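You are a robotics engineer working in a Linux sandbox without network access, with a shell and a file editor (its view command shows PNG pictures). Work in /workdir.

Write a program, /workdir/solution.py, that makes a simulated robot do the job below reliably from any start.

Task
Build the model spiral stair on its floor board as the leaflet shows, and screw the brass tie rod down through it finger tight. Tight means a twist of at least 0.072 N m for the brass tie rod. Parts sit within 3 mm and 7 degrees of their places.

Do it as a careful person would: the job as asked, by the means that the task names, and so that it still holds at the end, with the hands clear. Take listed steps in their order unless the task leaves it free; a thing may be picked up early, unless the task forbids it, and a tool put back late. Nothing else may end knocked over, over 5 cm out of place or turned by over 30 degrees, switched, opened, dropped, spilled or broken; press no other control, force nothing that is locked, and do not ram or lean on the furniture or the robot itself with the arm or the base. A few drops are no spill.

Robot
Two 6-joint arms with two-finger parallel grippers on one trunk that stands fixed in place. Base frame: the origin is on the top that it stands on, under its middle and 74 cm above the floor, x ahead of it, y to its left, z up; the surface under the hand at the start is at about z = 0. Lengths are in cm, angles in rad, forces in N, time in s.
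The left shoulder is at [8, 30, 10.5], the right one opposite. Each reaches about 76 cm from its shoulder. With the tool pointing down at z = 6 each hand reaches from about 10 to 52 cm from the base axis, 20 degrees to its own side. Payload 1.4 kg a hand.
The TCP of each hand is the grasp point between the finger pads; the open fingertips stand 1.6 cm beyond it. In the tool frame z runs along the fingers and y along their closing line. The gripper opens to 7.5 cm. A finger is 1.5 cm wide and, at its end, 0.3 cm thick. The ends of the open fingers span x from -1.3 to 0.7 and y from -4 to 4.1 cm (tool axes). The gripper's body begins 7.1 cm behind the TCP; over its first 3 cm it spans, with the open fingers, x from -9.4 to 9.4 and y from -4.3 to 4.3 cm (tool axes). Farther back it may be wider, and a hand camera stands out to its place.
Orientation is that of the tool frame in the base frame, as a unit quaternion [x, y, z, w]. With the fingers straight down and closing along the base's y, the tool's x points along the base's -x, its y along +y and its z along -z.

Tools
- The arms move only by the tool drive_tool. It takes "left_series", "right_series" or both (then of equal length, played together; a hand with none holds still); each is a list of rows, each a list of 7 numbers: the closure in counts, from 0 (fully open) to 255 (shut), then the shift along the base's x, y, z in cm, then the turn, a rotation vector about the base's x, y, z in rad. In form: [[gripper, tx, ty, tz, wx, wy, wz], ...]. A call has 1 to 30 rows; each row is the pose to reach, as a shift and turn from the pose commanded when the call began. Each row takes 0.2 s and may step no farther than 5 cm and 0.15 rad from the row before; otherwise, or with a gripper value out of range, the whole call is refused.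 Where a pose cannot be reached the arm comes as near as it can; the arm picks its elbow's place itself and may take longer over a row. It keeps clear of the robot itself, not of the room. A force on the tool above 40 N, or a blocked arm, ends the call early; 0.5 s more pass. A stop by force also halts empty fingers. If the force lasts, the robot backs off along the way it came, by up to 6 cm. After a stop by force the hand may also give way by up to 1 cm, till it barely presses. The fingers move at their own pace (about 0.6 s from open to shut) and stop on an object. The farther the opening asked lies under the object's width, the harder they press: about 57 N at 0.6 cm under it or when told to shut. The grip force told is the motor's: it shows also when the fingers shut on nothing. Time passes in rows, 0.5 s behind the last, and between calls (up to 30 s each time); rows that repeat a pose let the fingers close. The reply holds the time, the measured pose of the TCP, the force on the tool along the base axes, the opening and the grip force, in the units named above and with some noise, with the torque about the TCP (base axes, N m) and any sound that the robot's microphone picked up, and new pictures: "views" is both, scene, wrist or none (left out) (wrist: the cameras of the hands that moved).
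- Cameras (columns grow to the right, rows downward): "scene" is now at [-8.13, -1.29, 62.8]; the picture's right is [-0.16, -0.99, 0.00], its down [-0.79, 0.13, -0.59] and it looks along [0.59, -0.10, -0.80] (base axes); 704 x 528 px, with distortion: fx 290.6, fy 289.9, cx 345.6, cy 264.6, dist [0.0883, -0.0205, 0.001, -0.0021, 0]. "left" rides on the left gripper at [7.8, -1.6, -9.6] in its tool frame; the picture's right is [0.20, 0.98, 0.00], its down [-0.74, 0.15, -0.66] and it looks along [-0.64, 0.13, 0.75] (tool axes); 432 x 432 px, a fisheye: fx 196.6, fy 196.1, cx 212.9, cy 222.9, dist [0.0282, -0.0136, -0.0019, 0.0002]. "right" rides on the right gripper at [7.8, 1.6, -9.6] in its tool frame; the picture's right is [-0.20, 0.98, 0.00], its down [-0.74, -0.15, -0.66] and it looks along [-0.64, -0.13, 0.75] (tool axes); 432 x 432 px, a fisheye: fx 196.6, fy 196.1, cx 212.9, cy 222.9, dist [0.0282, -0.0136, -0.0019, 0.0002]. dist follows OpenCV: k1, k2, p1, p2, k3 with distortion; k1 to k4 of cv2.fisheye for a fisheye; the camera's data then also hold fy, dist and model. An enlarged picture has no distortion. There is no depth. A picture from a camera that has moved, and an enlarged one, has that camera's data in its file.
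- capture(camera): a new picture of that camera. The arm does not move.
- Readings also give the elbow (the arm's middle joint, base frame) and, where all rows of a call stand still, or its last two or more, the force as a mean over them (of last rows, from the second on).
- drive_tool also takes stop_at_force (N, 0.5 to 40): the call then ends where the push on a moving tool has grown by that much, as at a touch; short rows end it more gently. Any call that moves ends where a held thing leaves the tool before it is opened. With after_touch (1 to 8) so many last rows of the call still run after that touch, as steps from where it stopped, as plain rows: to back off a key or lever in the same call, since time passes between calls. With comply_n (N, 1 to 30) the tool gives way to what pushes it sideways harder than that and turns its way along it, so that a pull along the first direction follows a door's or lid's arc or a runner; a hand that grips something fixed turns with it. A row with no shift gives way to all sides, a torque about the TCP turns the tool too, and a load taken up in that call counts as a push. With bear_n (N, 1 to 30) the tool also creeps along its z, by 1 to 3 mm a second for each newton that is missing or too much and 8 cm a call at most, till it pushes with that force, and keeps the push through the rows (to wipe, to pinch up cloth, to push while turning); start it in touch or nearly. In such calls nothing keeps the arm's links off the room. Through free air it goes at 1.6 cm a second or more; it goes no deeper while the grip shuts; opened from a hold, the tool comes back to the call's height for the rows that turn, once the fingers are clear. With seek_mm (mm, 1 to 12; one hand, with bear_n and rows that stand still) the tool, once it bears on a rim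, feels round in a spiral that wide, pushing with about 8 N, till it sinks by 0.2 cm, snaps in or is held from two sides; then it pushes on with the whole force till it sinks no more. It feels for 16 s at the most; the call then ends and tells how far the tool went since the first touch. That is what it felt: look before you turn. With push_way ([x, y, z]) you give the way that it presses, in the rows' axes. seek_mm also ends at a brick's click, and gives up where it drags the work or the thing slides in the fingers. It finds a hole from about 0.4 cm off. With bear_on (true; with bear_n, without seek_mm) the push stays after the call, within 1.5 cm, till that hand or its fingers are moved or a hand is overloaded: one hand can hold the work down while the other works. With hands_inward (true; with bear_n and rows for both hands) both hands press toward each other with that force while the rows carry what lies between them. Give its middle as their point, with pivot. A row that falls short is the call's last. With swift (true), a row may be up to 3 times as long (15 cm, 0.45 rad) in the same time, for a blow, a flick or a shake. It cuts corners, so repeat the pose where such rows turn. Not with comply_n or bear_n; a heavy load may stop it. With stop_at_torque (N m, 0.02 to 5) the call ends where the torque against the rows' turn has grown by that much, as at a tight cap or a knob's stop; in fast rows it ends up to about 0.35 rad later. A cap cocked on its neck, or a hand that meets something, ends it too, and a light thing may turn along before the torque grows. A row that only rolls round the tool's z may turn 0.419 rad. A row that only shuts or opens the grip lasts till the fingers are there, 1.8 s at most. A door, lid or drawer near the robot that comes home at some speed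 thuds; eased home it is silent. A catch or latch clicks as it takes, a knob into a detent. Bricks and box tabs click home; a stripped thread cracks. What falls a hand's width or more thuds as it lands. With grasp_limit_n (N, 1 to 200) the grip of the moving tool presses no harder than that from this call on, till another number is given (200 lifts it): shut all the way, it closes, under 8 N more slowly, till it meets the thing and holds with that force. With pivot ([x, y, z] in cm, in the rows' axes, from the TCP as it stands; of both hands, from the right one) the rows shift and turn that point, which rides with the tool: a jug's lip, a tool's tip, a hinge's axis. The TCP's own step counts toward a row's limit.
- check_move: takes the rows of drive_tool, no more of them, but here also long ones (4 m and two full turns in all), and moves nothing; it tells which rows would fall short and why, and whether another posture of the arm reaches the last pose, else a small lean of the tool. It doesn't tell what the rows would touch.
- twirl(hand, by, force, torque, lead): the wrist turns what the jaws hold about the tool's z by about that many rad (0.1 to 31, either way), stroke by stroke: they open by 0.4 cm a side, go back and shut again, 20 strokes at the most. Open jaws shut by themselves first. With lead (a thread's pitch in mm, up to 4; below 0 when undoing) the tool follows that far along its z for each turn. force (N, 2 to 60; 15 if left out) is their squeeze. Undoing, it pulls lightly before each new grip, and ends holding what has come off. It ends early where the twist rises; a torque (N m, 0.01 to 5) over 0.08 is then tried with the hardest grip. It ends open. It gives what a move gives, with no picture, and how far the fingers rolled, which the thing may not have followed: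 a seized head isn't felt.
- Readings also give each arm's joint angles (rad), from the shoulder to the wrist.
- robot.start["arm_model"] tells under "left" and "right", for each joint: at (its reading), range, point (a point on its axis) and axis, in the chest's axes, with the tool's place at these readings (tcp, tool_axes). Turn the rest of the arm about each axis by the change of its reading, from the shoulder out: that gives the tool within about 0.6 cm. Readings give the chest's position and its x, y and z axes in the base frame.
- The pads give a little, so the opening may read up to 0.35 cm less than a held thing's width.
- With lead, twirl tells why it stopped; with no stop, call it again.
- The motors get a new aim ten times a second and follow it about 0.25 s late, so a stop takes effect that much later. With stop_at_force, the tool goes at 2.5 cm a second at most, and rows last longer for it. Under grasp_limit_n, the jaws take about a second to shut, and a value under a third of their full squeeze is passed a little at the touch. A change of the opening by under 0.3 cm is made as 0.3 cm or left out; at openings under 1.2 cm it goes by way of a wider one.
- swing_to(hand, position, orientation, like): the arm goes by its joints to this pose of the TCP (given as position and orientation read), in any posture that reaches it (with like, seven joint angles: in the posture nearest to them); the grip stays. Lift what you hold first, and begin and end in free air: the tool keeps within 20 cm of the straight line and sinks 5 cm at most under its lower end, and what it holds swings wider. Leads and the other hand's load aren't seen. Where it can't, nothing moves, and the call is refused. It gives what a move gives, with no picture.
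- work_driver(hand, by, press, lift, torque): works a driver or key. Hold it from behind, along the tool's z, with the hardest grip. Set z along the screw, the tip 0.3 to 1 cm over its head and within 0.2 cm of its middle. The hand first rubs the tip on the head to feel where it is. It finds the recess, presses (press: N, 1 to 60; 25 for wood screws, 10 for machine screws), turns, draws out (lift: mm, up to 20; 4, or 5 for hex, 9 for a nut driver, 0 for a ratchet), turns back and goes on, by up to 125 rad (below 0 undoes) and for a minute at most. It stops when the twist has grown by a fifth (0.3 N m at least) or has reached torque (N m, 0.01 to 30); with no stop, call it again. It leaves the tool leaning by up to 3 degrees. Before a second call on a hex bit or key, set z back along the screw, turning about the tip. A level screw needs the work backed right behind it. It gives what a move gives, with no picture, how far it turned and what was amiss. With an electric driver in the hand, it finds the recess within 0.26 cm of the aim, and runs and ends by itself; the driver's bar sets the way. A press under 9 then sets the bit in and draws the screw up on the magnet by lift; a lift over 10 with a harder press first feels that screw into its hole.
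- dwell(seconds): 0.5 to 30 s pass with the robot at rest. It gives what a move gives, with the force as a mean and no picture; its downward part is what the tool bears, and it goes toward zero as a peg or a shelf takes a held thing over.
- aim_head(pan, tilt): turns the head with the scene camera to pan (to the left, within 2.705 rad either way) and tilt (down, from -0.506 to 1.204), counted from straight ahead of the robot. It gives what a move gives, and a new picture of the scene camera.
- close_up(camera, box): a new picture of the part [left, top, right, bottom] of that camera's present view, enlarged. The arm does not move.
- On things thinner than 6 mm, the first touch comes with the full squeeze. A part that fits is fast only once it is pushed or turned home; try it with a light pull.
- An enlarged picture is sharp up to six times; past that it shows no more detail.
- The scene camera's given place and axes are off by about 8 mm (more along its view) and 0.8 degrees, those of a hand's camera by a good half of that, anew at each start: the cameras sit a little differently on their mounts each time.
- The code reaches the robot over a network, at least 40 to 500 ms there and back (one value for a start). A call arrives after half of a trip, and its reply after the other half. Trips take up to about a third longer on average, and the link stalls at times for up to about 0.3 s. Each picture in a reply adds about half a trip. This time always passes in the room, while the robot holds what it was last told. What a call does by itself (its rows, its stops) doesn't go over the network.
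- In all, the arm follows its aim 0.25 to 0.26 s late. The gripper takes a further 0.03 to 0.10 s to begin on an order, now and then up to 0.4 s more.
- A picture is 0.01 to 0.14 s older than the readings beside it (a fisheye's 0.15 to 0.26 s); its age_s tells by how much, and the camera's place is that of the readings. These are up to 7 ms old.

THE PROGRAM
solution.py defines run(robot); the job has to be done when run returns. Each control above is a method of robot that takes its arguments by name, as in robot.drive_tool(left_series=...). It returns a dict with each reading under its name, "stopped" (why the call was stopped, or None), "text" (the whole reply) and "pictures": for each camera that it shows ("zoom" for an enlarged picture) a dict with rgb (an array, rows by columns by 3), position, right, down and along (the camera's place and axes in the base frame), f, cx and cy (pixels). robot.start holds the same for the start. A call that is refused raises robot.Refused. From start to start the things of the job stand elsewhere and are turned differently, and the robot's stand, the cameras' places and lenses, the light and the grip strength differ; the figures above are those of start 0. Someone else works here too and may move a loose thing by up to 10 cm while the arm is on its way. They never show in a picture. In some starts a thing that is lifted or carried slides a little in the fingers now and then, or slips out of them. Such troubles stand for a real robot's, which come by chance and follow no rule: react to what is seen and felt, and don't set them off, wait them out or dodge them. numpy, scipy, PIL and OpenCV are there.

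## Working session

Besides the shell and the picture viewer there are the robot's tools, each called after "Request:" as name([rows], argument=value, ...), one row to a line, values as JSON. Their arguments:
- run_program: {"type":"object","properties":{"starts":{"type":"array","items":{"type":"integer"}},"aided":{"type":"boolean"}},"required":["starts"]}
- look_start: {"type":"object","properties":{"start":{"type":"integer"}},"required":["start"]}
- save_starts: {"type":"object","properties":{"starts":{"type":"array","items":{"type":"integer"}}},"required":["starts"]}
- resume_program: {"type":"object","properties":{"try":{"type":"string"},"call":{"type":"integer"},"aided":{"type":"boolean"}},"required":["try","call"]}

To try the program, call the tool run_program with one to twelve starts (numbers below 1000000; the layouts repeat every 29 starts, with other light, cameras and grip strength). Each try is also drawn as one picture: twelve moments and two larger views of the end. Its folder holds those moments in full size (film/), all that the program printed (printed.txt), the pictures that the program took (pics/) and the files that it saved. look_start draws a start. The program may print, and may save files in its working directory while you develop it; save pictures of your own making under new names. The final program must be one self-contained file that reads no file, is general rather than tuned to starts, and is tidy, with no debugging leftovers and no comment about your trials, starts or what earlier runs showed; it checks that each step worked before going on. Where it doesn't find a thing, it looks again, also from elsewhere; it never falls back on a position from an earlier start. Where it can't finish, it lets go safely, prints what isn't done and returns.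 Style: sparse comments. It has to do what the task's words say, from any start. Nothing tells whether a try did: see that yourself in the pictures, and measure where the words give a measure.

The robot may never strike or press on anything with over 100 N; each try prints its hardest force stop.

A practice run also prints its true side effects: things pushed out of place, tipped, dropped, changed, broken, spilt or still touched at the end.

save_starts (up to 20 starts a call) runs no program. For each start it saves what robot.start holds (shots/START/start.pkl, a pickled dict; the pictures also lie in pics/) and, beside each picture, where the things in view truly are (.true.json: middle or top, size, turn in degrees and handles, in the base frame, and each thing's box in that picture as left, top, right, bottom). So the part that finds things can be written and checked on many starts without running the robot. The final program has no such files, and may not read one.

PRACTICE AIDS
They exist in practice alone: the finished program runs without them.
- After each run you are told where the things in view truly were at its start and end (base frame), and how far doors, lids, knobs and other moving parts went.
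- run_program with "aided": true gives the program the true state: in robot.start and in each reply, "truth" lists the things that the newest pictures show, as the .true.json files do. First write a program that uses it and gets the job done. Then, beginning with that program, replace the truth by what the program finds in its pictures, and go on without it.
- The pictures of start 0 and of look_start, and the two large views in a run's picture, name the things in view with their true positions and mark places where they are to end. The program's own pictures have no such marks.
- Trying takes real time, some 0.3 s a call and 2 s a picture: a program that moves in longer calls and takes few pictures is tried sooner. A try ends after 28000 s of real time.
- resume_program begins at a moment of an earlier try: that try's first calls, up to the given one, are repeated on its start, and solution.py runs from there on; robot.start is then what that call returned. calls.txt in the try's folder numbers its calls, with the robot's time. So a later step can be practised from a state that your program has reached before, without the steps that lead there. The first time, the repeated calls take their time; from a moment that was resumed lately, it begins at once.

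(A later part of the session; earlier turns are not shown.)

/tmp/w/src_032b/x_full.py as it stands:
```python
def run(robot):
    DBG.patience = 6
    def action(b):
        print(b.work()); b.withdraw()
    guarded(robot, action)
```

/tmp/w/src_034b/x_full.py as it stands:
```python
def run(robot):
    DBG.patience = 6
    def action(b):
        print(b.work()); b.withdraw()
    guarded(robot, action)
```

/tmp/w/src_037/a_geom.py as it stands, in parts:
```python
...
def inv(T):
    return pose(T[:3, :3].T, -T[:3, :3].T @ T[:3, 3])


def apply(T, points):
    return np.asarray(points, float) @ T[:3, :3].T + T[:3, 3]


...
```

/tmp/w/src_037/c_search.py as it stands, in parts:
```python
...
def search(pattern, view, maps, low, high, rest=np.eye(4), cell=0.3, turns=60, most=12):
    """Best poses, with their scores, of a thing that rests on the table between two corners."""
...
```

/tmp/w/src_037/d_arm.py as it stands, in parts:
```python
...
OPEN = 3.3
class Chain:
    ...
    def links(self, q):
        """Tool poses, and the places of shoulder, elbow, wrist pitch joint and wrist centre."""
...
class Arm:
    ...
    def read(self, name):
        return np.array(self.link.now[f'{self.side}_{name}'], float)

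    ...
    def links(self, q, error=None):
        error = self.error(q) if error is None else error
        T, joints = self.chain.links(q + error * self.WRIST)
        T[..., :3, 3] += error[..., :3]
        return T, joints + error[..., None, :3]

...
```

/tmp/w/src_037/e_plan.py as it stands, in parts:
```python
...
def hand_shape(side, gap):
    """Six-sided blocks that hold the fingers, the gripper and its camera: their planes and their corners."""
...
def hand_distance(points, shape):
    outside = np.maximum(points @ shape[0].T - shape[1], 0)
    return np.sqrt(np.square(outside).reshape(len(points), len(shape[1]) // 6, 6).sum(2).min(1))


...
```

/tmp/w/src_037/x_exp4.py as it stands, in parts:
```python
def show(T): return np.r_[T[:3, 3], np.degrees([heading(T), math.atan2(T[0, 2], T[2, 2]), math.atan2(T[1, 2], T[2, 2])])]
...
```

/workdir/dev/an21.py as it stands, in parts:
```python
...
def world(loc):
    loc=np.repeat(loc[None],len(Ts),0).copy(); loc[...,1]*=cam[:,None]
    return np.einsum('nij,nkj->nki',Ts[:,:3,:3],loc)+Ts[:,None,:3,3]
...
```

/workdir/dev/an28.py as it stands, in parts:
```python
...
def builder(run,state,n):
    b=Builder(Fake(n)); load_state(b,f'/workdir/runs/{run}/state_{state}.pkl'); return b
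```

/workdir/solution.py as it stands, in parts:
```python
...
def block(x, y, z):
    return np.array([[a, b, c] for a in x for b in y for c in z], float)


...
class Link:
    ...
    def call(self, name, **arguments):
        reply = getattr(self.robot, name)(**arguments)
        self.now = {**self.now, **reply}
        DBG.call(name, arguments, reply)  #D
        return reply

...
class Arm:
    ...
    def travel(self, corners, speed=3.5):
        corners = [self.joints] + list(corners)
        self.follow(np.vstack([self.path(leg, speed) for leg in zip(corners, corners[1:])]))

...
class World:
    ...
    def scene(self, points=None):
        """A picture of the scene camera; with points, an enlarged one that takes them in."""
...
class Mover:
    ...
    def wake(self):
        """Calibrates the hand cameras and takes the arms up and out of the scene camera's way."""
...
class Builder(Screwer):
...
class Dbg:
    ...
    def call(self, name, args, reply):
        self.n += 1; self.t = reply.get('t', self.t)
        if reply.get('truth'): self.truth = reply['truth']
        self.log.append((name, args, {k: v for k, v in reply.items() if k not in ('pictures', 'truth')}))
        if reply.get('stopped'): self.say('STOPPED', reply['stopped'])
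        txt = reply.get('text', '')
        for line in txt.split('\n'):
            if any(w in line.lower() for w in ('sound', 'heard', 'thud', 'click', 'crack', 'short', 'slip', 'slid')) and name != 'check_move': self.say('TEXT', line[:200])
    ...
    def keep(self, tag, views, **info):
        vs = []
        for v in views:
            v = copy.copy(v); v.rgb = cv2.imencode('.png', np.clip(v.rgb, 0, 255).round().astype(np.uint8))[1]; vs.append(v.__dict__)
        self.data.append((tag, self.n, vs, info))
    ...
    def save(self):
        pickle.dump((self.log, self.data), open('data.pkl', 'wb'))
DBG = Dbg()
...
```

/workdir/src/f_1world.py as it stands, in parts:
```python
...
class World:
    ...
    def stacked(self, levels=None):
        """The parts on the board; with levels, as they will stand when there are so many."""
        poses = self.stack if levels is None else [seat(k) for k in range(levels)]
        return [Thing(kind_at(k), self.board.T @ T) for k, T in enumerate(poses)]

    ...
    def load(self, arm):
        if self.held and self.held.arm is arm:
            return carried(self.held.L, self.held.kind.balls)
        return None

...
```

```bash
cd /workdir && sed -n 420,500p runs/037_start23/log.txt | cut -c1-220 | grep -v "   detect" | head -50; ls runs/037_start23 | grep -E "d02[5-9]|d03[0-4]"; sed -n 286,330p src/f_1world.py
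```

```text
[300 365s] recognise [35.21  9.61  1.5 ] 1 0 None
[301 365s] recognise [56.71 -5.14  1.5 ] 1 0 None
[302 365s] recognise [45.21 -7.39  1.5 ] 1 0 None
[303 365s] recognise [55.96 -8.89  1.5 ] 1 0 None
[304 365s] recognise [ 46.46 -18.89   1.5 ] 1 0 None
[305 365s] recognise [47.71 12.61  1.5 ] 1 0 None
[305 365s] explore right 28.117 [ 41.91 -18.11   0.5 ] [ 42.8  -23.48  12.32]
[305 365s] route right 1 [[43.0, -23.0, 12.0]]
[308 371s] glance innovation [-23.33  17.37  -0.7   -0.11   0.7   -9.11] 1 1
[309 371s] recognise [44.66 -7.36  1.5 ] 1 0 None
[310 371s] recognise [ 32.91 -10.86   1.5 ] 1 0 None
[311 371s] recognise [ 44.66 -18.61   1.5 ] 1 0 None
[311 371s] explore left 18.985 [  7.27 -29.45   0.5 ] [ 12.88 -13.09  12.23]
[311 371s] route right 1 [[17.0, -54.0, 25.0]]
[313 378s] route left 2 [[17.0, 22.0, 21.0], [13.0, -13.0, 12.0]]
[317 388s] glance innovation [-2.9   7.02 -0.77  0.   -0.11 -1.13] 2 2
[318 388s] recognise [  7.52 -20.45   1.5 ] 1 0 None
[319 388s] recognise [  5.02 -19.45   1.5 ] 1 0 None
[320 388s] recognise [  3.02 -20.45   1.5 ] 1 0 None
[320 388s] explore right 18.983 [  8.86 -43.73   0.5 ] [ 17.59 -44.84  13.28]
[320 388s] route left 2 [[23.0, 32.0, 26.0], [22.0, 52.0, 24.0]]
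[323 398s] route right 1 [[18.0, -45.0, 13.0]]
[327 401s] recognise [  4.86 -35.98   1.5 ] 1 0 None
[328 401s] recognise [ 25.11 -59.73   1.5 ] 1 0 None
[329 401s] recognise [ 28.11 -48.98   1.5 ] 2 0 None
[330 401s] recognise [ 26.86 -52.98   1.5 ] 1 0 None
[331 401s] recognise [  4.61 -39.73   1.5 ] 1 0 None
[332 401s] recognise [  0.61 -39.23   1.5 ] 1 0 None
[332 401s] explore left 21.52 [24.78 27.17  0.5 ] [27.36 27.65 15.71]
[332 401s] route right 1 [[17.0, -54.0, 25.0]]
[334 408s] route left 1 [[27.0, 28.0, 16.0]]
[338 411s] recognise [31.28 32.42  1.5 ] 1 0 None
[339 411s] recognise [30.78 35.92  1.5 ] 1 0 None
[339 411s] explore left 8.782 [43.56 -1.82  0.5 ] [42.71  1.15 12.61]
[339 411s] route left 1 [[43.0, 1.0, 13.0]]
[342 418s] glance innovation [ 6.48 -8.15  2.04  0.09 -0.14 -0.58] 2 1
[342 418s] new part tread [  46.19   -2.53    0.   -136.5     0.      0.  ] 1.783
[342 418s] plan [(5, 4, 11.1), (6, 2, 5.1), (7, 1, 4.3), (8, 3, 7.5), (9, 0, 30.0)]
[342 418s] CHOSE left tread [  46.19   -2.53    0.   -136.5     0.      0.  ] grasp yaw 36.0 tilt 0.56 [-0.74 -0.54  1.92] False
[342 418s] route left 1 [[46.0, -2.0, 10.0]]
d0250_sight.jpg
d0254_glance.jpg
d0258_near.jpg
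d0273_find.jpg
d0274_level.jpg
d0275_level.jpg
d0276_find.jpg
d0283_fallen.jpg
d0284_fallen.jpg
d0285_fallen.jpg
d0286_fallen.jpg
d0287_fallen.jpg
d0288_fallen.jpg
d0289_fallen.jpg
d0290_fallen.jpg
d0291_fallen.jpg
d0292_fallen.jpg
d0293_fallen.jpg
d0294_fallen.jpg
d0295_fallen.jpg
d0296_fallen.jpg
d0299_glance.jpg
d0300_fallen.jpg
d0301_fallen.jpg
d0302_fallen.jpg
d0303_fallen.jpg
d0304_fallen.jpg
d0305_fallen.jpg
d0308_glance.jpg
d0309_fallen.jpg
d0310_fallen.jpg
d0311_fallen.jpg
d0317_glance.jpg
d0318_fallen.jpg
d0319_fallen.jpg
d0320_fallen.jpg
d0326_glance.jpg
d0327_fallen.jpg
d0328_fallen.jpg
d0329_fallen.jpg
d0330_fallen.jpg
d0331_fallen.jpg
d0332_fallen.jpg
d0337_glance.jpg
d0338_fallen.jpg
d0339_fallen.jpg
d0342_glance.jpg
d0345_glance.jpg
d0349_near.jpg
            kinds = [kind for kind in (TREAD, LANDING) if self.missing(kind) > 0]
            if kinds:
                close = enlarge(spot + block([-6, 6], [-6, 6], [-1, 4]))
                part = recognise(kinds, close, hiding + [t.body for t in self.things()], spot)
                if part:
                    part.T = self.grounded(part, close.eye)
                    part.T = part.T if part.fallen else upright(part.T)
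                    if all(part.distance(p) > 1.5 for p in self.parts):
                        self.parts.append(part)

    def grounded(self, part, eye):
        """A part's pose, slid along the line of sight to where it rests on the table or the board."""
        points = apply(part.T, part.kind.skin)
        slides = np.outer(np.arange(-8, 8, 0.05), unit(points.mean(0) - eye))
        points = apply(inv(self.board.T), points + slides[:, None])
        sunk = (points[..., 2] < 0.08 + FLOOR_Z * (np.abs(points[..., :2]).max(-1) < 8.2)).any(1)
        return pose(None, slides[np.argmax(np.r_[sunk[:-1], True])]) @ part.T

    def sight_fallen(self, arm, part):
        """Corrects a fallen part's pose by a hand camera, and the arm by the ground; tells whether the part is seen."""
        view = arm.closer(part.balls[:, :3], 1.5)
        hiding = [(arm.body()[0], arm.tool)] + [t.body for t in self.things(part)]
        found = recognise([part.kind], view, hiding, apply(part.T, HUB_MIDDLE), [part.T])
        if found:
            rest = self.grounded(found, view.eye)
            DBG.say('sight fallen', between(part.T, found.T) * U, 'ground', between(found.T, rest)[:3])  #D
            part.T = rest if np.linalg.norm(between(found.T, rest)) < 1.5 else found.T
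            part.T = part.T if part.fallen else upright(part.T)
            arm.anchor(inv(arm.tool) @ found.T, part.T)
        return found is not None

    def find_things(self):
        """Finds the rod and the loose parts anew, and weighs where those that aren't found may be."""
        before = np.array([t.T[:3, 3] for t in self.things()])
        self.find_rod()
        self.parts = []
        if len(self.stack) <= TREADS:
            self.find_parts()
        self.unseen = np.exp(-np.square(np.linalg.norm(self.CELLS - self.board.T[:3, 3], axis=1) / 32))
        self.unseen *= np.abs(apply(inv(self.board.T), self.CELLS)).max(1) > 9.5
        self.unseen *= 1 + 4 * (cdist(self.CELLS[:, :2], before[:, :2]).min(1) < 3)
        self.unseen *= 1 - 0.97 * self.shown(self.whole, self.arm_bodies() + [t.body for t in self.fixed()], self.CELLS)

    @staticmethod
    def shown(view, hiding, cells):
```

View /workdir/runs/037_start23/d0258_near.jpg

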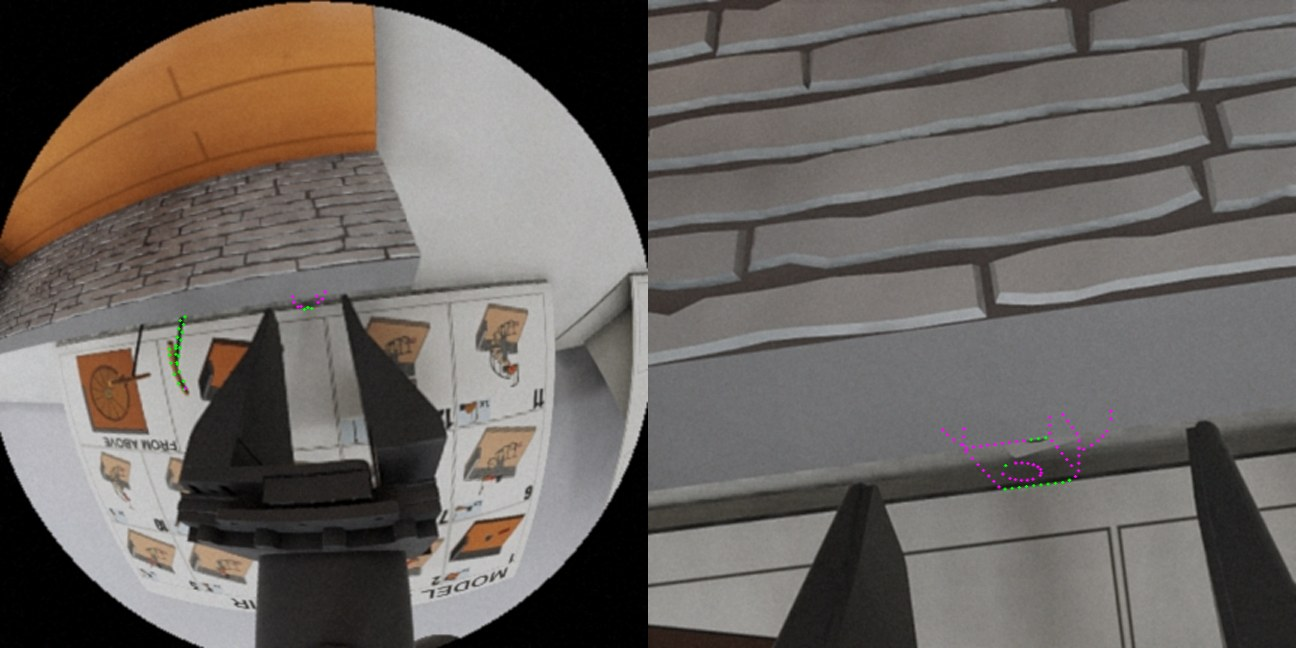

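```bash
cd /workdir && sed -n 419,440p runs/037_start26/log.txt | cut -c1-250 | grep -v "   detect"; echo ...; sed -n 500,624p runs/037_start26/log.txt | cut -c1-250 | grep -v "   detect\|pulse\|settle"; ls runs/037_start26 | grep -E "d03[89]|d04[0-5]"
```

```text
[319 404s] STATE 0319
[319 404s] plan [(7, 2, 14.2), (8, 1, 6.5), (9, 0, 6.5)]
[319 404s] CHOSE left tread [15.97 33.45  0.   97.88  0.    0.  ] grasp yaw -144.0 tilt 0.28 [-0.35 -0.25  1.85] False
[319 404s] route left 2 [[21.0, 28.0, 14.0], [16.0, 33.0, 10.0]]
[322 414s] glance innovation [ 8.45  3.63  1.96  0.29 -1.02 -0.53] 1 1
[326 416s] near [ 2.27  0.83  0.72  0.16  0.19 -0.1 ] 0.893
[327 420s]     settle [ 0.53 -0.73 -3.12 -0.22 -0.59  0.19]
[328 421s]       pulse [  0.    19.74   0.   -12.3   -3.46   5.33] got [-1.61 14.42 -6.69  3.64  0.69  2.43] slack [ 0.   11.94  0.   16.94 12.05 12.93]
[328 421s]     settle [ 0.4  -0.92 -3.04 -0.36 -1.2  -0.03]
[329 422s]       pulse [ -5.76  15.25   0.   -11.52  -9.51   0.  ] got [-3.55 13.68 -7.49  5.38 -2.15 -0.4 ] slack [10.23 15.13  0.   22.94 16.2   0.  ]
[329 422s]     settle [ 0.38 -0.97 -3.1  -0.31 -1.87 -0.24]
[330 424s]       pulse [  6.76 -13.66  17.4  -23.82   0.     4.59] got [  5.36 -24.46  12.55  -8.9    4.42   3.28] slack [ 9.88 16.84 15.47 28.    0.   14.68]
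[330 424s]     settle [ 0.39 -0.98 -3.18 -0.46 -0.63 -0.05]
[331 426s]       pulse [ -4.33  17.45   0.   -11.67  -8.98   0.  ] got [-9.95 15.28 -8.64  4.86 -4.77 -0.66] slack [11.56 16.08  0.   28.   20.61  0.  ]
[331 426s]     settle [ 0.37 -1.32 -3.06 -0.25 -1.32 -0.65]
[332 427s]       pulse [ 11.13  -8.52  15.41 -20.93   0.     0.  ] got [  5.34 -16.92   8.15  -4.94   1.45   0.28] slack [10.72 10.84 18.39 28.    0.    0.  ]
[333 430s] STATE 0333
[333 430s] plan [(7, 2, 14.6), (8, 1, 6.6), (9, 0, 6.5)]
[333 430s] CHOSE left tread [15.97 33.45  0.   97.88  0.    0.  ] grasp yaw -24.0 tilt 0.56 [-0.83  0.37  1.92] False
[333 430s] route left 3 [[21.0, 31.0, 14.0], [20.0, 33.0, 19.0], [16.0, 33.0, 10.0]]
[334 430s] check 26 left hand would fall short: row 13, 14, 15, 16, 17, 18, 19, 20, 21, 22, 23, 24, 25, 26 (row 13: the arm would meet the robot's body; short by 0.5 cm and 0.0 rad
...
[378 490s]       lower 0.167 [0.   6.19 0.   0.   0.   0.  ] got [-1.86  6.42 -0.29  0.88  0.78 -0.09]
[380 490s]    top [ 0.2  -0.04 -0.12  0.43 -0.01 -0.02]
[380 490s] sight: part in seat [ 0.89 -0.29  0.03 -0.3   0.82  0.26] 0.805 0.78 innov [ 0.19 -0.17  0.13  0.29 -0.03  0.14] F [-1.1  0.6 -1. ]
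[383 492s]    top [ 0.06  0.07 -0.29 -0.04 -0.14 -0.19]
[383 492s] sight: part in seat [ 0.39  0.07  0.1  -0.5   0.11  0.65] 0.852 0.771 innov [-0.    0.01 -0.28 -0.13  0.01  0.01] F [-0.4  0.9 -0.1]
[383 492s] SEATED 7 -0.501
[384 495s] STATE 0384
[384 495s] plan [(8, 1, 17.6), (9, 0, 6.5)]
[384 495s] CHOSE left tread [15.97 33.45  0.   97.88  0.    0.  ] grasp yaw -168.0 tilt 0.42 [-0.6  -0.13  1.91] False
[384 495s] route left 2 [[22.0, 26.0, 18.0], [16.0, 33.0, 10.0]]
[387 500s] glance innovation [ 3.85  0.6   1.26  0.32 -0.53 -0.16] 1 1
[391 503s] near [ 0.83  0.98  0.15  0.19  0.54 -0.16] 0.859
[398 516s] STATE 0398
[398 516s] plan [(8, 1, 30.0), (9, 0, 6.5)]
[398 516s] route left 2 [[18.0, 41.0, 15.0], [22.0, 53.0, 26.0]]
[402 524s] restage tread [15.97 33.45  0.   97.88  0.    0.  ] 8.84 [40.01 42.16  0.   51.14  0.    0.  ] 151
[402 524s] CHOSE left tread [15.97 33.45  0.   97.88  0.    0.  ] grasp yaw -144.0 tilt 0.0 [-0.   -0.    1.95] [40.01 42.16  0.   51.14  0.    0.  ]
[402 524s] route left 1 [[16.0, 33.0, 10.0]]
[405 539s] glance innovation [-1.99  0.16 -0.13 -0.13 -0.06 -0.28] 1 1
[409 542s] near [ 1.02  1.18 -0.16  0.04  0.16  0.17] 0.788
[416 553s] gripped 1.9 26.1 [ 0.07 -1.56  0.44  0.2   0.53  0.18]
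[419 556s] in hand [-0.51 -0.7   0.1   0.13 -0.1   0.02] 0.886 1.9
[419 556s] set down [0. 0. 1.] [40.01 42.16  0.  ] 0
[419 556s] route left 2 [[33.0, 36.0, 13.0], [40.0, 42.0, 10.0]]
[423 560s] in hand [-0.7  -0.81  0.07  0.03  0.16 -0.1 ] 0.864 1.9
[428 570s] glance innovation [1.55 2.71 1.73 0.3  0.21 0.45] 1 1
[428 570s] STATE 0428
[428 570s] plan [(8, 1, 4.4), (9, 0, 6.5)]
[428 570s] CHOSE left tread [40.01 42.16  0.   51.14  0.    0.  ] grasp yaw -36.0 tilt 0.42 [-0.56  0.4   1.97] False
[428 570s] route left 2 [[41.0, 40.0, 13.0], [39.0, 42.0, 10.0]]
[431 577s] glance innovation [-2.57  1.11 -0.52 -0.27 -0.66  0.43] 1 1
[435 580s] near [ 0.38 -1.31 -0.06 -0.13  0.66  0.29] 0.951
[442 591s] gripped 1.9 26.8 [-0.01 -0.54 -0.33 -0.45  0.13 -0.04]
[445 594s] in hand [ 0.06  1.41 -0.06  0.25 -0.01  0.52] 0.888 1.9
[445 594s] route left 2 [[33.0, 30.0, 19.0], [31.0, 22.0, 20.0]]
[449 598s] SETBACK the floor board is not to be seen seek:1696 < seek_stair:1700 < fit_stair:1714 < sight:1941 < place:2019 < advance:2471 < proceed:2492 < work:2512
[449 598s] STATE 0449
[449 598s] route left 1 [[22.0, 53.0, 26.0]]
d0380_sight.jpg
d0383_sight.jpg
d0387_glance.jpg
d0391_near.jpg
d0405_glance.jpg
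d0409_near.jpg
d0419_held.jpg
d0423_held.jpg
d0428_glance.jpg
d0431_glance.jpg
d0435_near.jpg
d0445_held.jpg
d0456_find.jpg
d0457_level.jpg
d0458_level.jpg
d0459_level.jpg
```

```bash
cd /workdir && cat > /tmp/w/nearstat.py <<'E'
import glob,re,numpy as np
rows=[]
for f in sorted(glob.glob('/workdir/runs/0[23]*_start*/log.txt')):
    for l in open(f):
        m=re.search(r'\] near \[(.*?)\] ([\d.]+)',l)
        if m: rows.append((f.split('/')[-2],l.split(']')[0],np.array(m.group(1).split(),float),float(m.group(2))))
A=np.array([np.r_[r[2],r[3]] for r in rows]); print(len(A))
rot=np.linalg.norm(A[:,3:6],axis=1); tr=np.linalg.norm(A[:,:3],axis=1)
print('rot',np.percentile(rot,[50,90,99,100]),'tr',np.percentile(tr,[50,90,99,100]),'share',np.percentile(A[:,6],[0,1,5,10,50]))
for i in np.argsort(-rot)[:14]: print(rows[i])
print()
for i in np.argsort(A[:,6])[:10]: print(rows[i])
E
python3 /tmp/w/nearstat.py
```

```text
675
rot [0.45497253 0.87934066 1.43533672 9.92940582] tr [1.16185197 2.17576335 3.50691827 4.38658181] share [0.678   0.80996 0.8647  0.8774  0.922  ]
('037_start23', '[258 321s', array([-3.07, -0.52, -2.29, -6.09, -6.43,  4.49]), 0.678)
('020_start5', '[90 106s', array([ 0.94,  2.81,  1.69, -3.18,  1.91,  0.04]), 0.898)
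('023_start11', '[105 116s', array([ 0.06, -0.36,  0.37, -0.46, -0.05, -2.38]), 0.965)
('020_start2', '[238 377s', array([-3.49,  0.16, -0.19, -1.45, -1.79, -0.15]), 0.952)
('035_start16', '[158 762s', array([ 0.22,  0.55, -0.05,  1.97, -0.97, -0.54]), 0.974)
('020_start5', '[167 237s', array([-0.41,  0.71, -1.04, -1.12, -1.04,  0.05]), 0.945)
('029_start9', '[33 42s', array([-1.63,  0.88, -0.45, -1.04, -1.01,  0.45]), 0.955)
('037_start23', '[226 282s', array([ 0.49, -0.84,  0.01, -1.38,  0.27,  0.02]), 0.896)
('020_start2', '[313 504s', array([ 2.24, -0.7 , -1.7 , -0.91,  0.85,  0.48]), 0.875)
('023_start36', '[107 160s', array([-0.73,  1.84, -0.13, -0.44, -1.23, -0.14]), 0.882)
('037_start26', '[92 120s', array([ 0.43,  1.31,  0.56,  0.15, -0.03,  1.29]), 0.956)
('020_start4', '[417 534s', array([ 0.86, -0.09, -1.56,  0.33, -0.85,  0.91]), 0.775)
('023_start33', '[289 365s', array([-0.34,  1.6 , -1.05,  0.97, -0.71,  0.43]), 0.891)
('032_start18', '[310 431s', array([ 0.55,  0.79, -0.61, -0.63, -1.06,  0.1 ]), 0.931)

('037_start23', '[258 321s', array([-3.07, -0.52, -2.29, -6.09, -6.43,  4.49]), 0.678)
('032_start37', '[76 88s', array([-0.93, -0.48, -0.28, -0.09, -0.  , -0.25]), 0.751)
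('020_start4', '[417 534s', array([ 0.86, -0.09, -1.56,  0.33, -0.85,  0.91]), 0.775)
('037_start26', '[409 542s', array([ 1.02,  1.18, -0.16,  0.04,  0.16,  0.17]), 0.788)
('023_start8', '[92 110s', array([-0.18, -0.59,  1.01,  0.06, -0.02, -0.33]), 0.8)
('036_start46', '[261 346s', array([ 1.42,  0.54, -0.74, -0.63, -0.32, -0.01]), 0.803)
('023_start32', '[33 40s', array([-1.45, -1.17, -0.53,  0.25,  0.04, -0.37]), 0.807)
('032_start16', '[39 41s', array([-0.78,  0.04,  0.33,  0.7 , -0.59, -0.65]), 0.811)
('023_start34', '[575 772s', array([-0.33,  1.12,  0.15,  0.46,  0.09, -0.12]), 0.819)
('037_start20', '[204 260s', array([-0.25,  2.3 ,  1.86, -0.26, -0.41, -0.08]), 0.824)
```

```bash
cd /workdir && ls runs/037_start26/pics | awk -F_ '$1>=380 && $1<=452' | tr '\n' ' '; cat dev/mont.py | head -30; sed -n 380,410p runs/037_start26/calls.txt | cut -c1-200
```

```text
381_left.json 381_left.png 382_zoom.json 382_zoom.png 391_left.json 391_left.png 392_zoom.json 392_zoom.png 395_left.json 395_left.png 396_zoom.json 396_zoom.png 405_left.json 405_left.png 406_zoom.json 406_zoom.png 412_left.json 412_left.png 413_zoom.json 413_zoom.png 417_left.json 417_left.png 418_zoom.json 418_zoom.png 422_left.json 422_left.png 423_zoom.json 423_zoom.png 425_left.json 425_left.png 426_zoom.json 426_zoom.png 430_left.json 430_left.png 433_left.json 433_left.png 434_zoom.json 434_zoom.png 446_scene.json 446_scene.png 449_left.json 449_left.png 452_left.json 452_left.png import sys, cv2, numpy as np
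out, cols, size = sys.argv[1], int(sys.argv[2]), int(sys.argv[3])
ims=[]
for f in sys.argv[4:]:
    im=cv2.imread(f); s=size/max(im.shape[:2])
    im=cv2.resize(im,None,fx=s,fy=s,interpolation=cv2.INTER_AREA if s<1 else cv2.INTER_CUBIC)
    cv2.putText(im,f.split('/')[-1][:-4],(3,14),0,0.45,(0,255,255),1)
    ims.append(im)
H=max(i.shape[0] for i in ims); W=max(i.shape[1] for i in ims)
ims=[np.pad(i,((0,H-i.shape[0]),(0,W-i.shape[1]),(0,0))) for i in ims]
while len(ims)%cols: ims.append(np.zeros_like(ims[0]))
cv2.imwrite(out,np.vstack([np.hstack(ims[i:i+cols]) for i in range(0,len(ims),cols)]))
380 490.5 s close_up
381 492.1 s drive_tool
382 492.2 s capture
383 492.5 s close_up
384 495.1 s drive_tool
385 495.6 s check_move
386 500.2 s drive_tool
387 500.4 s capture
388 500.7 s check_move
389 503.0 s drive_tool
390 503.1 s capture
391 503.4 s close_up
392 506.0 s drive_tool
393 507.5 s drive_tool
394 508.9 s drive_tool
395 510.4 s drive_tool
396 511.9 s drive_tool
397 513.3 s drive_tool
398 516.0 s drive_tool
399 516.5 s check_move
400 523.1 s drive_tool
401 524.0 s drive_tool
402 524.2 s capture
403 533.7 s check_move
404 539.1 s drive_tool
405 539.3 s capture
406 539.7 s check_move
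407 541.9 s drive_tool
408 542.1 s capture
409 542.4 s close_up
410 544.8 s drive_tool
```

```bash
cd /workdir/runs/037_start26 && ls pics | awk -F_ '$1>=425' | grep png | tr '\n' ' '; python3 ../../dev/mont.py /tmp/w/m.jpg 3 520 pics/425_left.png pics/430_left.png pics/433_left.png pics/446_scene.png pics/449_left.png pics/452_left.png
```

```text
425_left.png 426_zoom.png 430_left.png 433_left.png 434_zoom.png 446_scene.png 449_left.png 452_left.png 453_zoom.png 463_left.png 464_zoom.png 467_left.png 468_zoom.png 473_left.png 476_left.png 479_left.png 480_zoom.png 490_left.png 491_zoom.png 494_left.png 495_zoom.png 498_scene.png 499_zoom.png 500_zoom.png 501_zoom.png 502_zoom.png 503_zoom.png 504_zoom.png 505_zoom.png 506_scene.png 507_scene.png 508_zoom.png 509_zoom.png 510_zoom.png 511_zoom.png 512_zoom.png 513_zoom.png 514_zoom.png 515_scene.png 516_scene.png 517_zoom.png 518_zoom.png 519_zoom.png 520_zoom.png 521_zoom.png 522_zoom.png 523_zoom.png 524_scene.png 525_scene.png 526_zoom.png 527_zoom.png 528_zoom.png 529_zoom.png 530_zoom.png 531_zoom.png 532_zoom.png 533_scene.png 534_scene.png 535_zoom.png 536_zoom.png 537_zoom.png 538_zoom.png 539_zoom.png 540_zoom.png 541_zoom.png 542_scene.png 543_scene.png 544_zoom.png 545_zoom.png 546_zoom.png 547_zoom.png 548_zoom.png 549_zoom.png 550_zoom.png 551_scene.png 552_scene.png 553_zoom.png 554_zoom.png 555_zoom.png 556_zoom.png 557_zoom.png 558_zoom.png 559_zoom.png 560_scene.png 561_scene.png 562_zoom.png 563_zoom.png 564_zoom.png 565_zoom.png 566_zoom.png 567_zoom.png 568_zoom.png 569_scene.png 
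```

View /tmp/w/m.jpg

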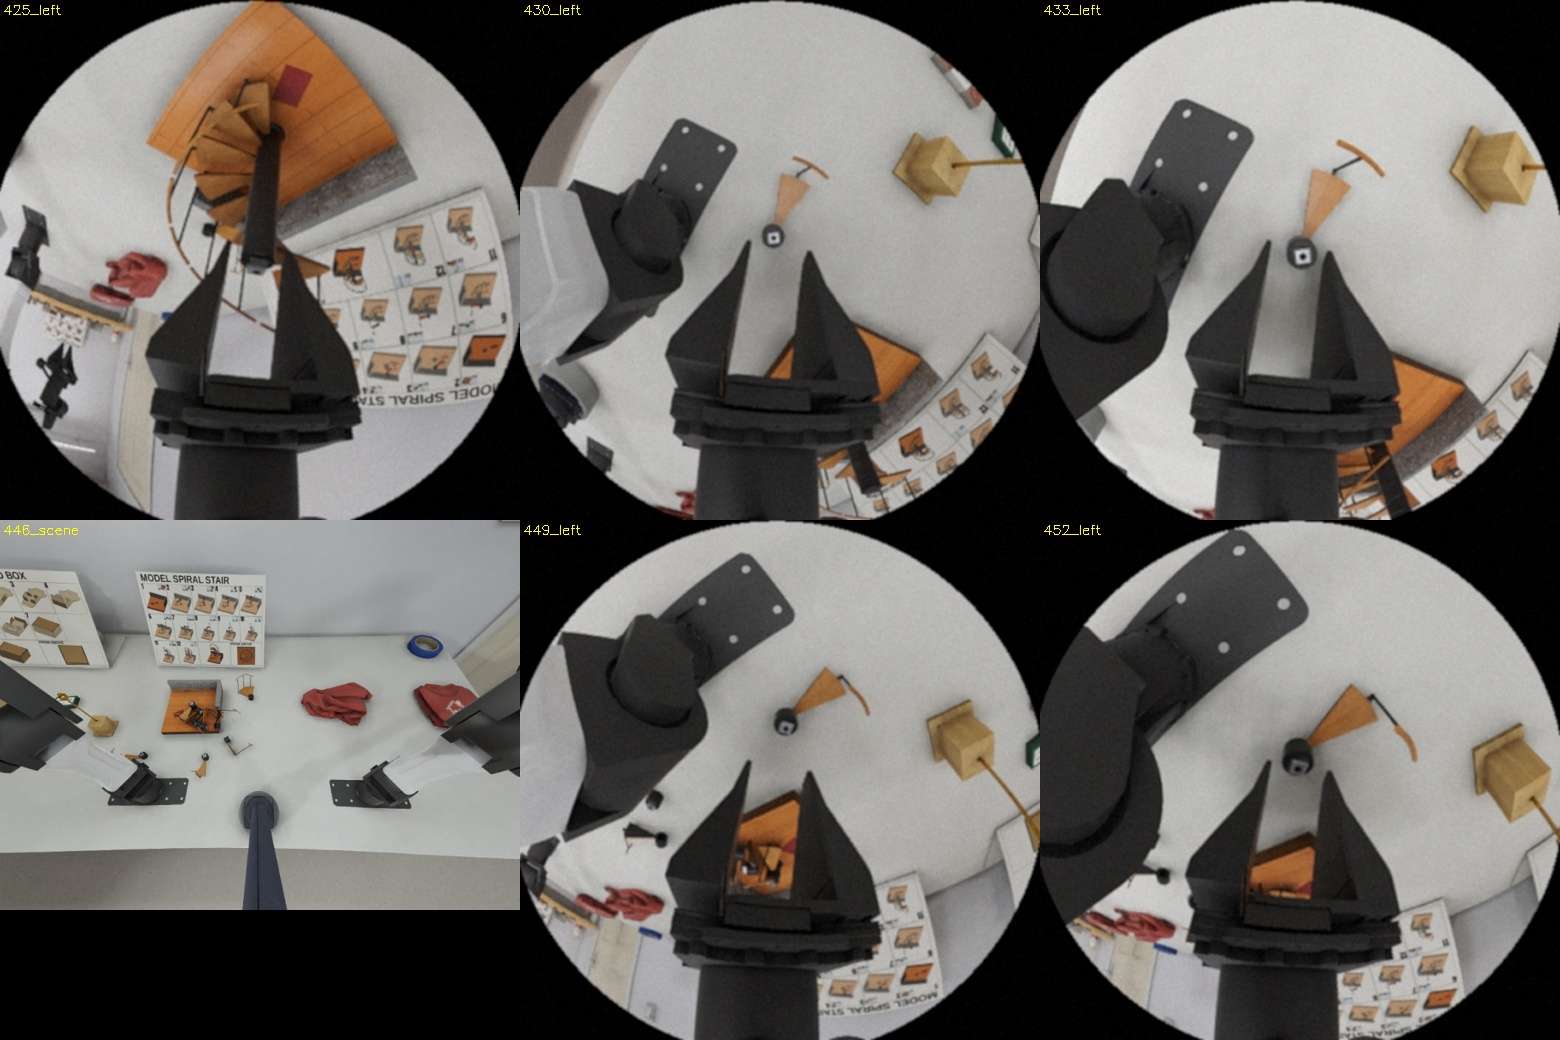

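View /workdir/runs/037_start26/film/06_516s.png

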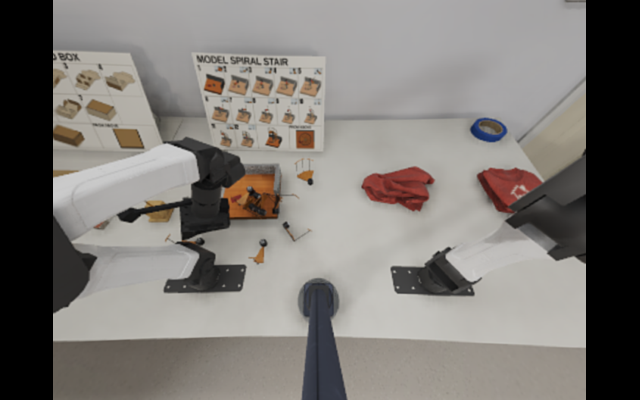

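```bash
cd /workdir && sed -n 506,526p runs/037_start26/log.txt | cut -c1-250 | grep -v "   detect"; cat dev/an28.py | head -40; cat dev/lib.py | head -40; ls shots | tr '\n' ' '
```

```text
[384 495s] STATE 0384
[384 495s] plan [(8, 1, 17.6), (9, 0, 6.5)]
[384 495s] CHOSE left tread [15.97 33.45  0.   97.88  0.    0.  ] grasp yaw -168.0 tilt 0.42 [-0.6  -0.13  1.91] False
[384 495s] route left 2 [[22.0, 26.0, 18.0], [16.0, 33.0, 10.0]]
[387 500s] glance innovation [ 3.85  0.6   1.26  0.32 -0.53 -0.16] 1 1
[391 503s] near [ 0.83  0.98  0.15  0.19  0.54 -0.16] 0.859
[392 506s]     settle [ 4.74 -0.9  -3.51 -0.53 -1.44  0.9 ]
[393 508s]       pulse [-12.17   6.21   0.   -31.07   0.     1.87] got [-8.35  4.17 -4.31  0.12 -3.88  1.87] slack [ 5.01 15.06  0.   12.39  0.   12.37]
[393 508s]     settle [ 4.46 -0.85 -3.42 -0.35 -1.48  0.25]
[394 509s]       pulse [ -9.43   7.7    0.   -28.85   0.    -1.88] got [ 0.94  7.72 -3.36  2.16 -0.16  0.6 ] slack [ 7.3  16.28  0.   18.39  0.   11.94]
[394 509s]     settle [ 4.41 -0.69 -3.48 -0.48 -1.82  0.27]
[395 510s]       pulse [-11.36   7.04   0.   -29.36   0.     0.  ] got [-13.3    8.97  -7.36   2.73  -7.08  -0.05] slack [13.3  16.27  0.   24.39  0.    0.  ]
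[395 510s]     settle [ 4.41 -0.75 -3.4  -0.2  -2.19 -0.61]
[396 512s]       pulse [  0.    13.4    0.   -27.91   5.91   1.88] got [-0.55 10.9  -5.28  1.18  0.62  5.07] slack [ 0.   15.11  0.   28.   11.84 12.37]
[396 512s]     settle [ 4.01 -0.57 -3.39 -0.42 -2.43 -0.89]
[397 513s]       pulse [  4.17 -12.01  12.74 -33.35   7.82  -3.57] got [  0.22 -29.51  12.5   -6.03   0.02  -7.13] slack [12.14 21.97 22.46 28.   17.13 14.94]
[398 516s] STATE 0398
[398 516s] plan [(8, 1, 30.0), (9, 0, 6.5)]
[398 516s] route left 2 [[18.0, 41.0, 15.0], [22.0, 53.0, 26.0]]
[402 524s] restage tread [15.97 33.45  0.   97.88  0.    0.  ] 8.84 [40.01 42.16  0.   51.14  0.    0.  ] 151
exec(open('/workdir/dev/lib.py').read())
class Fake:
    Refused=RuntimeError
    def __init__(s,n): s.start=pickle.load(open(f'/workdir/shots/{n}/start.pkl','rb'))
def builder(run,state,n):
    b=Builder(Fake(n)); load_state(b,f'/workdir/runs/{run}/state_{state}.pkl'); return b
import glob,os
for f in ['a_geom.py','b_vis.py','c_models.py','c_search.py','d_arm.py']+sorted(os.path.basename(x) for x in glob.glob('/workdir/src/[ef]_*.py'))+['z_dbg.py']: exec(compile(open('/workdir/src/'+f).read(),f,'exec'))
def unpack(d):
    v=View.__new__(View); v.__dict__.update(d); v.rgb=cv2.imdecode(d['rgb'],1).astype(np.float32); return v
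def load(run):
    log,data=pickle.load(open(glob.glob(f'/workdir/runs/{run}*/data.pkl')[0],'rb'))
    return log,[(t,n,[unpack(v) for v in vs],i) for t,n,vs,i in data]
def show(T): return np.r_[T[:3, 3], np.degrees([heading(T), math.atan2(T[0, 2], T[2, 2]), math.atan2(T[1, 2], T[2, 2])])]
U=np.array([10,10,10,57.3,57.3,57.3])
os.makedirs('/tmp/w',exist_ok=True); os.chdir('/tmp/w')
import json
from PIL import Image
def rawpic(path):
    p=json.load(open(path+'.json')); p=p.get('camera',p) if isinstance(p.get('camera'),dict) else p
    p['rgb']=np.array(Image.open(path+'.png').convert('RGB')); return p
def pic(run,name,cam='scene'):
    d=glob.glob(f'/workdir/runs/{run}')[0]+'/pics/'
    return View(rawpic(d+name),table_colour(rawpic(d+'000_'+cam)['rgb']))
def truth(s): return json.load(open(f'/workdir/shots/{s}/pics/000_scene.true.json'))['things']
import sys; DBG.out=sys.stdout
0 1 10 11 12 13 14 15 16 17 18 2 3 4 5 6 7 8 9 
```

Request:
save_starts(starts=[19,20,21,22,23,24,25,26,27,28])

```text
shots/19: start.pkl, pics/000_scene.true.json, pics/000_right.true.json, pics/000_left.true.json
shots/20: start.pkl, pics/000_scene.true.json, pics/000_right.true.json, pics/000_left.true.json
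shots/21: start.pkl, pics/000_scene.true.json, pics/000_right.true.json, pics/000_left.true.json
shots/22: start.pkl, pics/000_scene.true.json, pics/000_right.true.json, pics/000_left.true.json
shots/23: start.pkl, pics/000_scene.true.json, pics/000_right.true.json, pics/000_left.true.json
shots/24: start.pkl, pics/000_scene.true.json, pics/000_right.true.json, pics/000_left.true.json
shots/25: start.pkl, pics/000_scene.true.json, pics/000_right.true.json, pics/000_left.true.json
shots/26: start.pkl, pics/000_scene.true.json, pics/000_right.true.json, pics/000_left.true.json
shots/27: start.pkl, pics/000_scene.true.json, pics/000_right.true.json, pics/000_left.true.json
shots/28: start.pkl, pics/000_scene.true.json, pics/000_right.true.json, pics/000_left.true.json
```

```bash
cd /workdir && cat > dev/an50.py <<'E'
exec(open('/workdir/dev/an28.py').read())
b=builder('037_start26','0384',26); w=b.world; arm=b.arms[0]
log,data=pickle.load(open('/workdir/runs/037_start26/data.pkl','rb'))
print(arm.chain.lo,arm.chain.hi)
stair=np.vstack([t.balls for t in w.stacked()])
print('stair top',stair[:,2].max(), 'board',show(w.board.T))
for n in range(383,402):
    name,args,rep=log[n-1]
    if name!='drive_tool': continue
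    b.link.now={**b.link.now,**rep}
    q=arm.joints; T,J=arm.links(q)
    line=np.vstack([np.linspace(J[1],J[2],12),np.linspace(J[2],J[3],5)])
    d=cdist(line,stair[:,:3])-stair[:,3]; i,j=np.unravel_index(d.argmin(),d.shape)
    hd=hand_distance(apply(inv(T),stair[:,:3]),hand_shape('left',OPEN))-stair[:,3]
    k=hd.argmin()
    print(n,q.round(2),'tool',T[:3,3].round(1),'J2',J[2].round(1),'J3',J[3].round(1),'arm d',d.min().round(1),i,'hand d',hd.min().round(1),apply(inv(T),stair[k,:3]).round(1),stair[k,:3].round(1),'F',rep['left_contact_force'],rep['left_wrist_torque'], rep['text'][:0])
print(log[391][2]['text'])
E
python3 dev/an50.py
```

```text
[-2.58 -1.54  0.03 -1.54  0.03 -2.06] [3.02 2.06 3.05 1.54 3.11 2.06]
stair top 20.059206922159547 board [32.3  20.96  0.    1.02  0.    0.  ]
384 [ 0.16 -0.09  1.68  1.33  1.25 -0.81] tool [31.5 22.6 18.6] J2 [28.3 25.3 42.7] J3 [30.3 24.9 35.6] arm d 17.3 16 hand d 1.7 [ 0.6 -0.3  3.6] [31.6 21.6 15.1] F [-0.1, -0.5, -1.1] [0.01, 0.0, 0.0] 
386 [ 0.38 -0.29  2.36  1.44  1.86 -0.79] tool [16.  32.9  9.6] J2 [22.  21.9 30. ] J3 [19.9 22.8 22.9] arm d 13.5 16 hand d 3.0 [-12.2   6.1  -5.9] [26.4 22.3  9.8] F [0.5, -0.3, -0.4] [-0.05, 0.03, -0.01] 
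389 [ 0.38 -0.21  2.53  1.19  1.86 -0.79] tool [15.6 33.   4.2] J2 [21.8 22.  24.5] J3 [19.6 22.8 17.5] arm d 9.5 16 hand d 1.8 [-10.1   6.3 -11. ] [26.4 22.3  9.8] F [-0.1, -0.2, -2.6] [-0.06, -0.02, 0.01] 
392 [ 0.4  -0.17  2.59  1.08  1.86 -0.78] tool [15.4 32.9  2.2] J2 [21.3 21.8 22.5] J3 [19.2 22.6 15.4] arm d 8.5 16 hand d 2.1 [-10.1   6.2 -14.1] [26.3 20.8 10.6] F [-2.1, -4.0, 2.7] [-0.02, -0.19, -0.14] 
393 [ 0.39 -0.16  2.59  1.08  1.85 -0.78] tool [15.4 32.9  2.1] J2 [21.5 21.9 22.5] J3 [19.4 22.7 15.5] arm d 8.4 16 hand d 2.0 [-10.2   5.9 -14.1] [26.3 20.8 10.6] F [0.0, -6.2, 5.0] [0.0, -0.14, -0.12] 
394 [ 0.39 -0.15  2.59  1.09  1.85 -0.78] tool [15.4 32.9  2.2] J2 [21.6 21.8 22.4] J3 [19.5 22.7 15.4] arm d 8.3 16 hand d 1.9 [-10.1   5.9 -14.1] [26.3 20.8 10.6] F [-1.9, -5.0, 3.8] [-0.02, -0.17, -0.1] 
395 [ 0.38 -0.15  2.58  1.09  1.85 -0.78] tool [15.4 32.9  2.1] J2 [21.9 21.9 22.4] J3 [19.7 22.8 15.4] arm d 8.1 16 hand d 1.7 [-10.2   5.6 -14.2] [26.3 20.8 10.6] F [0.7, -4.8, 2.5] [0.03, -0.14, -0.06] 
396 [ 0.38 -0.13  2.57  1.09  1.85 -0.78] tool [15.4 32.8  2.1] J2 [22.1 21.9 22.4] J3 [19.9 22.8 15.4] arm d 7.9 16 hand d 1.5 [-10.1   5.5 -14.3] [26.3 20.8 10.6] F [0.7, -1.7, 0.2] [0.02, 0.01, 0.03] 
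397 [ 0.38 -0.16  2.59  1.08  1.85 -0.78] tool [15.4 32.9  2.2] J2 [21.6 22.1 22.6] J3 [19.5 22.9 15.6] arm d 8.3 16 hand d 1.9 [ -9.8   6.  -13.3] [26.3 21.6 10.1] F [-1.5, -1.6, 5.2] [-0.07, -0.17, -0.08] 
398 [ 0.37 -0.32  2.35  1.48  1.86 -0.8 ] tool [15.4 33.2 10.2] J2 [21.5 22.3 30.7] J3 [19.5 23.1 23.6] arm d 14.4 16 hand d 3.8 [-12.9   6.5  -5.5] [26.4 22.3  9.8] F [0.0, 1.4, 0.8] [0.04, -0.02, -0.05] 
400 [-0.96 -0.07  1.4   1.35  1.57 -0.01] tool [21.8 53.7 25.6] J2 [17.3 47.2 48.7] J3 [19.4 50.1 42.2] arm d 35.0 0 hand d 27.2 [ 26.7 -21.6   3.8] [27.  23.8  9.1] F [-1.8, -3.9, -4.7] [-0.02, 0.11, -0.01] 
401 [-0.96 -0.07  1.4   1.35  1.57 -0.01] tool [21.9 53.5 25.6] J2 [17.4 47.1 48.7] J3 [19.5 50.  42.2] arm d 35.0 0 hand d 27.2 [ 26.5 -21.6   4. ] [27.  23.8  9.1] F [-1.4, -2.6, -3.0] [0.04, -0.04, -0.02] 
t: 506.0
left_position: [15.6, 34.33, 2.13]
left_orientation: [0.564, 0.793, 0.103, -0.206]
left_contact_force: [-2.1, -4.0, 2.7]
left_wrist_torque: [-0.02, -0.19, -0.14]
left_finger_gap: 3.27
left_gripper_force: 0.1
left_joint angles: [0.398, -0.166, 0.0, 2.595, 1.084, 1.859, -0.784]
left_elbow: [3.8, 30.89, 36.5]
right_position: [22.78, -53.61, 24.97]
right_orientation: [0.446, 0.867, -0.103, 0.198]
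right_contact_force: [0.4, -1.3, -0.5]
right_wrist_torque: [-0.04, 0.0, 0.0]
right_finger_gap: 3.2
right_gripper_force: 0.1
right_joint angles: [-0.953, -0.07, 0.0, 1.4, 1.361, 1.571, -0.003]
right_elbow: [6.1, -30.1, 36.8]
left joints allow a turn about the tool's z of: [0.524, -0.349]
the left forearm leant on something, up to 19 N
chest position: [0.0, 0.01, 10.5]
chest axes: [[1.0, 0.0, 0.0], [0.0, 1.0, 0.0001], [0.0, -0.0001, 1.0]]
head pan, tilt: [0.002, 1.0]
```

```bash
cd /workdir && cat > dev/an51.py <<'E'
import glob,pickle,re,collections
known=collections.Counter(); ex=collections.defaultdict(list)
for f in sorted(glob.glob('/workdir/runs/0[23]*_start*/data.pkl')):
    try: log,data=pickle.load(open(f,'rb'))
    except Exception as e: print(f,e); continue
    for n,(name,args,rep) in enumerate(log,1):
        if name=='check_move': continue
        for l in rep.get('text','').split('\n'):
            if re.match(r'^(t|left_\w+|right_\w+|left_joint angles|right_joint angles|chest position|chest axes|head pan, tilt):',l): continue
            k=re.sub(r'-?[\d.]+','#',l)[:110]
            known[k]+=1; ex[k].append((f.split('/')[-2],n,l))
for k,c in known.most_common(): print(c,k)
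for k in ex:
    if 'lean' in k:
        for e in ex[k]: print(e)
E
python3 dev/an51.py | cut -c1-200 | head -120
```

```text
6833 left joints allow a turn about the tool's z of: [#, #]
4522 taken
4371 # times; it has an f, cx and cy of its own
3662 right joints allow a turn about the tool's z of: [#, #]
998 left hand out of reach, approached as far as the arm can: row # (row #: the arm would meet the other arm; shor
175 left_mean force: [#, #, #]
175 right_mean force: [#, #, #]
158 stops so far: #
16 stopped in row # (left hand): the torque grew by the amount asked; the commanded pose is now the measured one
16 stopped in row # (right hand): the torque grew by the amount asked; the commanded pose is now the measured one
10 left hand out of reach, approached as far as the arm can: row # (row #: the arm would meet the robot's body; s
6 stopped in row # (left hand): the held thing left the tool; the commanded pose is now the measured one
3 stopped in row # (left hand): the arm was blocked (hand on something outside); the commanded pose is now the m
2 stopped in row # (right hand): the held thing left the tool; the commanded pose is now the measured one
2 right hand out of reach, approached as far as the arm can: row # (row #: the arm would meet the robot's body; 
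2 the left upper arm leant on something, up to # N
1 the left forearm leant on something, up to # N
('037_start23', 355, 'the left upper arm leant on something, up to 14 N')
('037_start23', 359, 'the left upper arm leant on something, up to 14 N')
('037_start26', 392, 'the left forearm leant on something, up to 19 N')
```

```bash
cd /workdir && cat src/x_full.py src/x_exp17.py && cat > src/x_exp18.py <<'E'
def run(robot):
    b = Builder(robot)
    b.wake()
    arm = b.arms[0]; shots = []
    for q in ([-0.5, -0.1, 1.2, 1.4, 1.57, 0], [0, -0.3, 1.0, 1.2, 1.57, 0], [0.0, -0.3, 1.0, 0.0, 1.57, 0], [0.6, -0.1, 1.2, 1.4, 1.57, 0], [1.0, 0.0, 1.3, 1.4, 1.57, 0], [1.0, 0.0, 1.3, 0.0, 1.57, 0], [0.9, 0.0, 1.3, 1.4, 0.9, 1.2], [0.9, 0.7, 0.5, 0.6, 1.57, 0], [0, 0.7, 0.5, 0.6, 1.57, 0]):
        arm.travel([np.array(q)])
        T, J = arm.links(arm.joints)
        d = J[2] * 0.65 + J[1] * 0.35 - [-8, -1, 63]
        b.link.call('aim_head', pan=math.atan2(d[1], d[0]), tilt=min(1.2, math.atan2(-d[2], np.hypot(d[0], d[1])) + 0.1))
        b.world.whole = b.world.scene()
        views = [b.world.whole, b.world.scene(J[3] + block([-11, 11], [-11, 11], [-8, 12]))]
        DBG.keep('arm', views, q=arm.joints)
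    DBG.save()
E
./build.sh x_exp18.py && python3 dev/undef.py solution.py | grep -v "unused local"
```

```text
def run(robot):
    DBG.patience = 9
    def action(b):
        print(b.work()); b.withdraw()
    guarded(robot, action)
def run(robot):
    b = Builder(Resumed(robot, 16))
    load_state(b, '/workdir/runs/034_start16/state_0389.pkl')
    def action(b):
        b.arms[0].aim = b.arms[0].joints; b.arms[0].reset_aim()
        DBG.patience = 4
        trouble = 'x'
        for _ in range(4):
            try:
                b.recover(); b.survey()
                while len(b.world.stack) < 9 or b.world.held:
                    try: b.advance()
                    except Barred:
                        DBG.say('BARRED', DBG.where())
                        if b.world.held: b.world.held.failures += 1
                    DBG.check(b)
                return
            except b.troubles as error:
                DBG.say('SETBACK', str(error), DBG.where()); DBG.setback(b, str(error))
    guarded(robot, action, b)
unused globals ['Resumed', 'guarded', 'load_state', 'os', 'run', 'standing_grasps']
unused methods []
```

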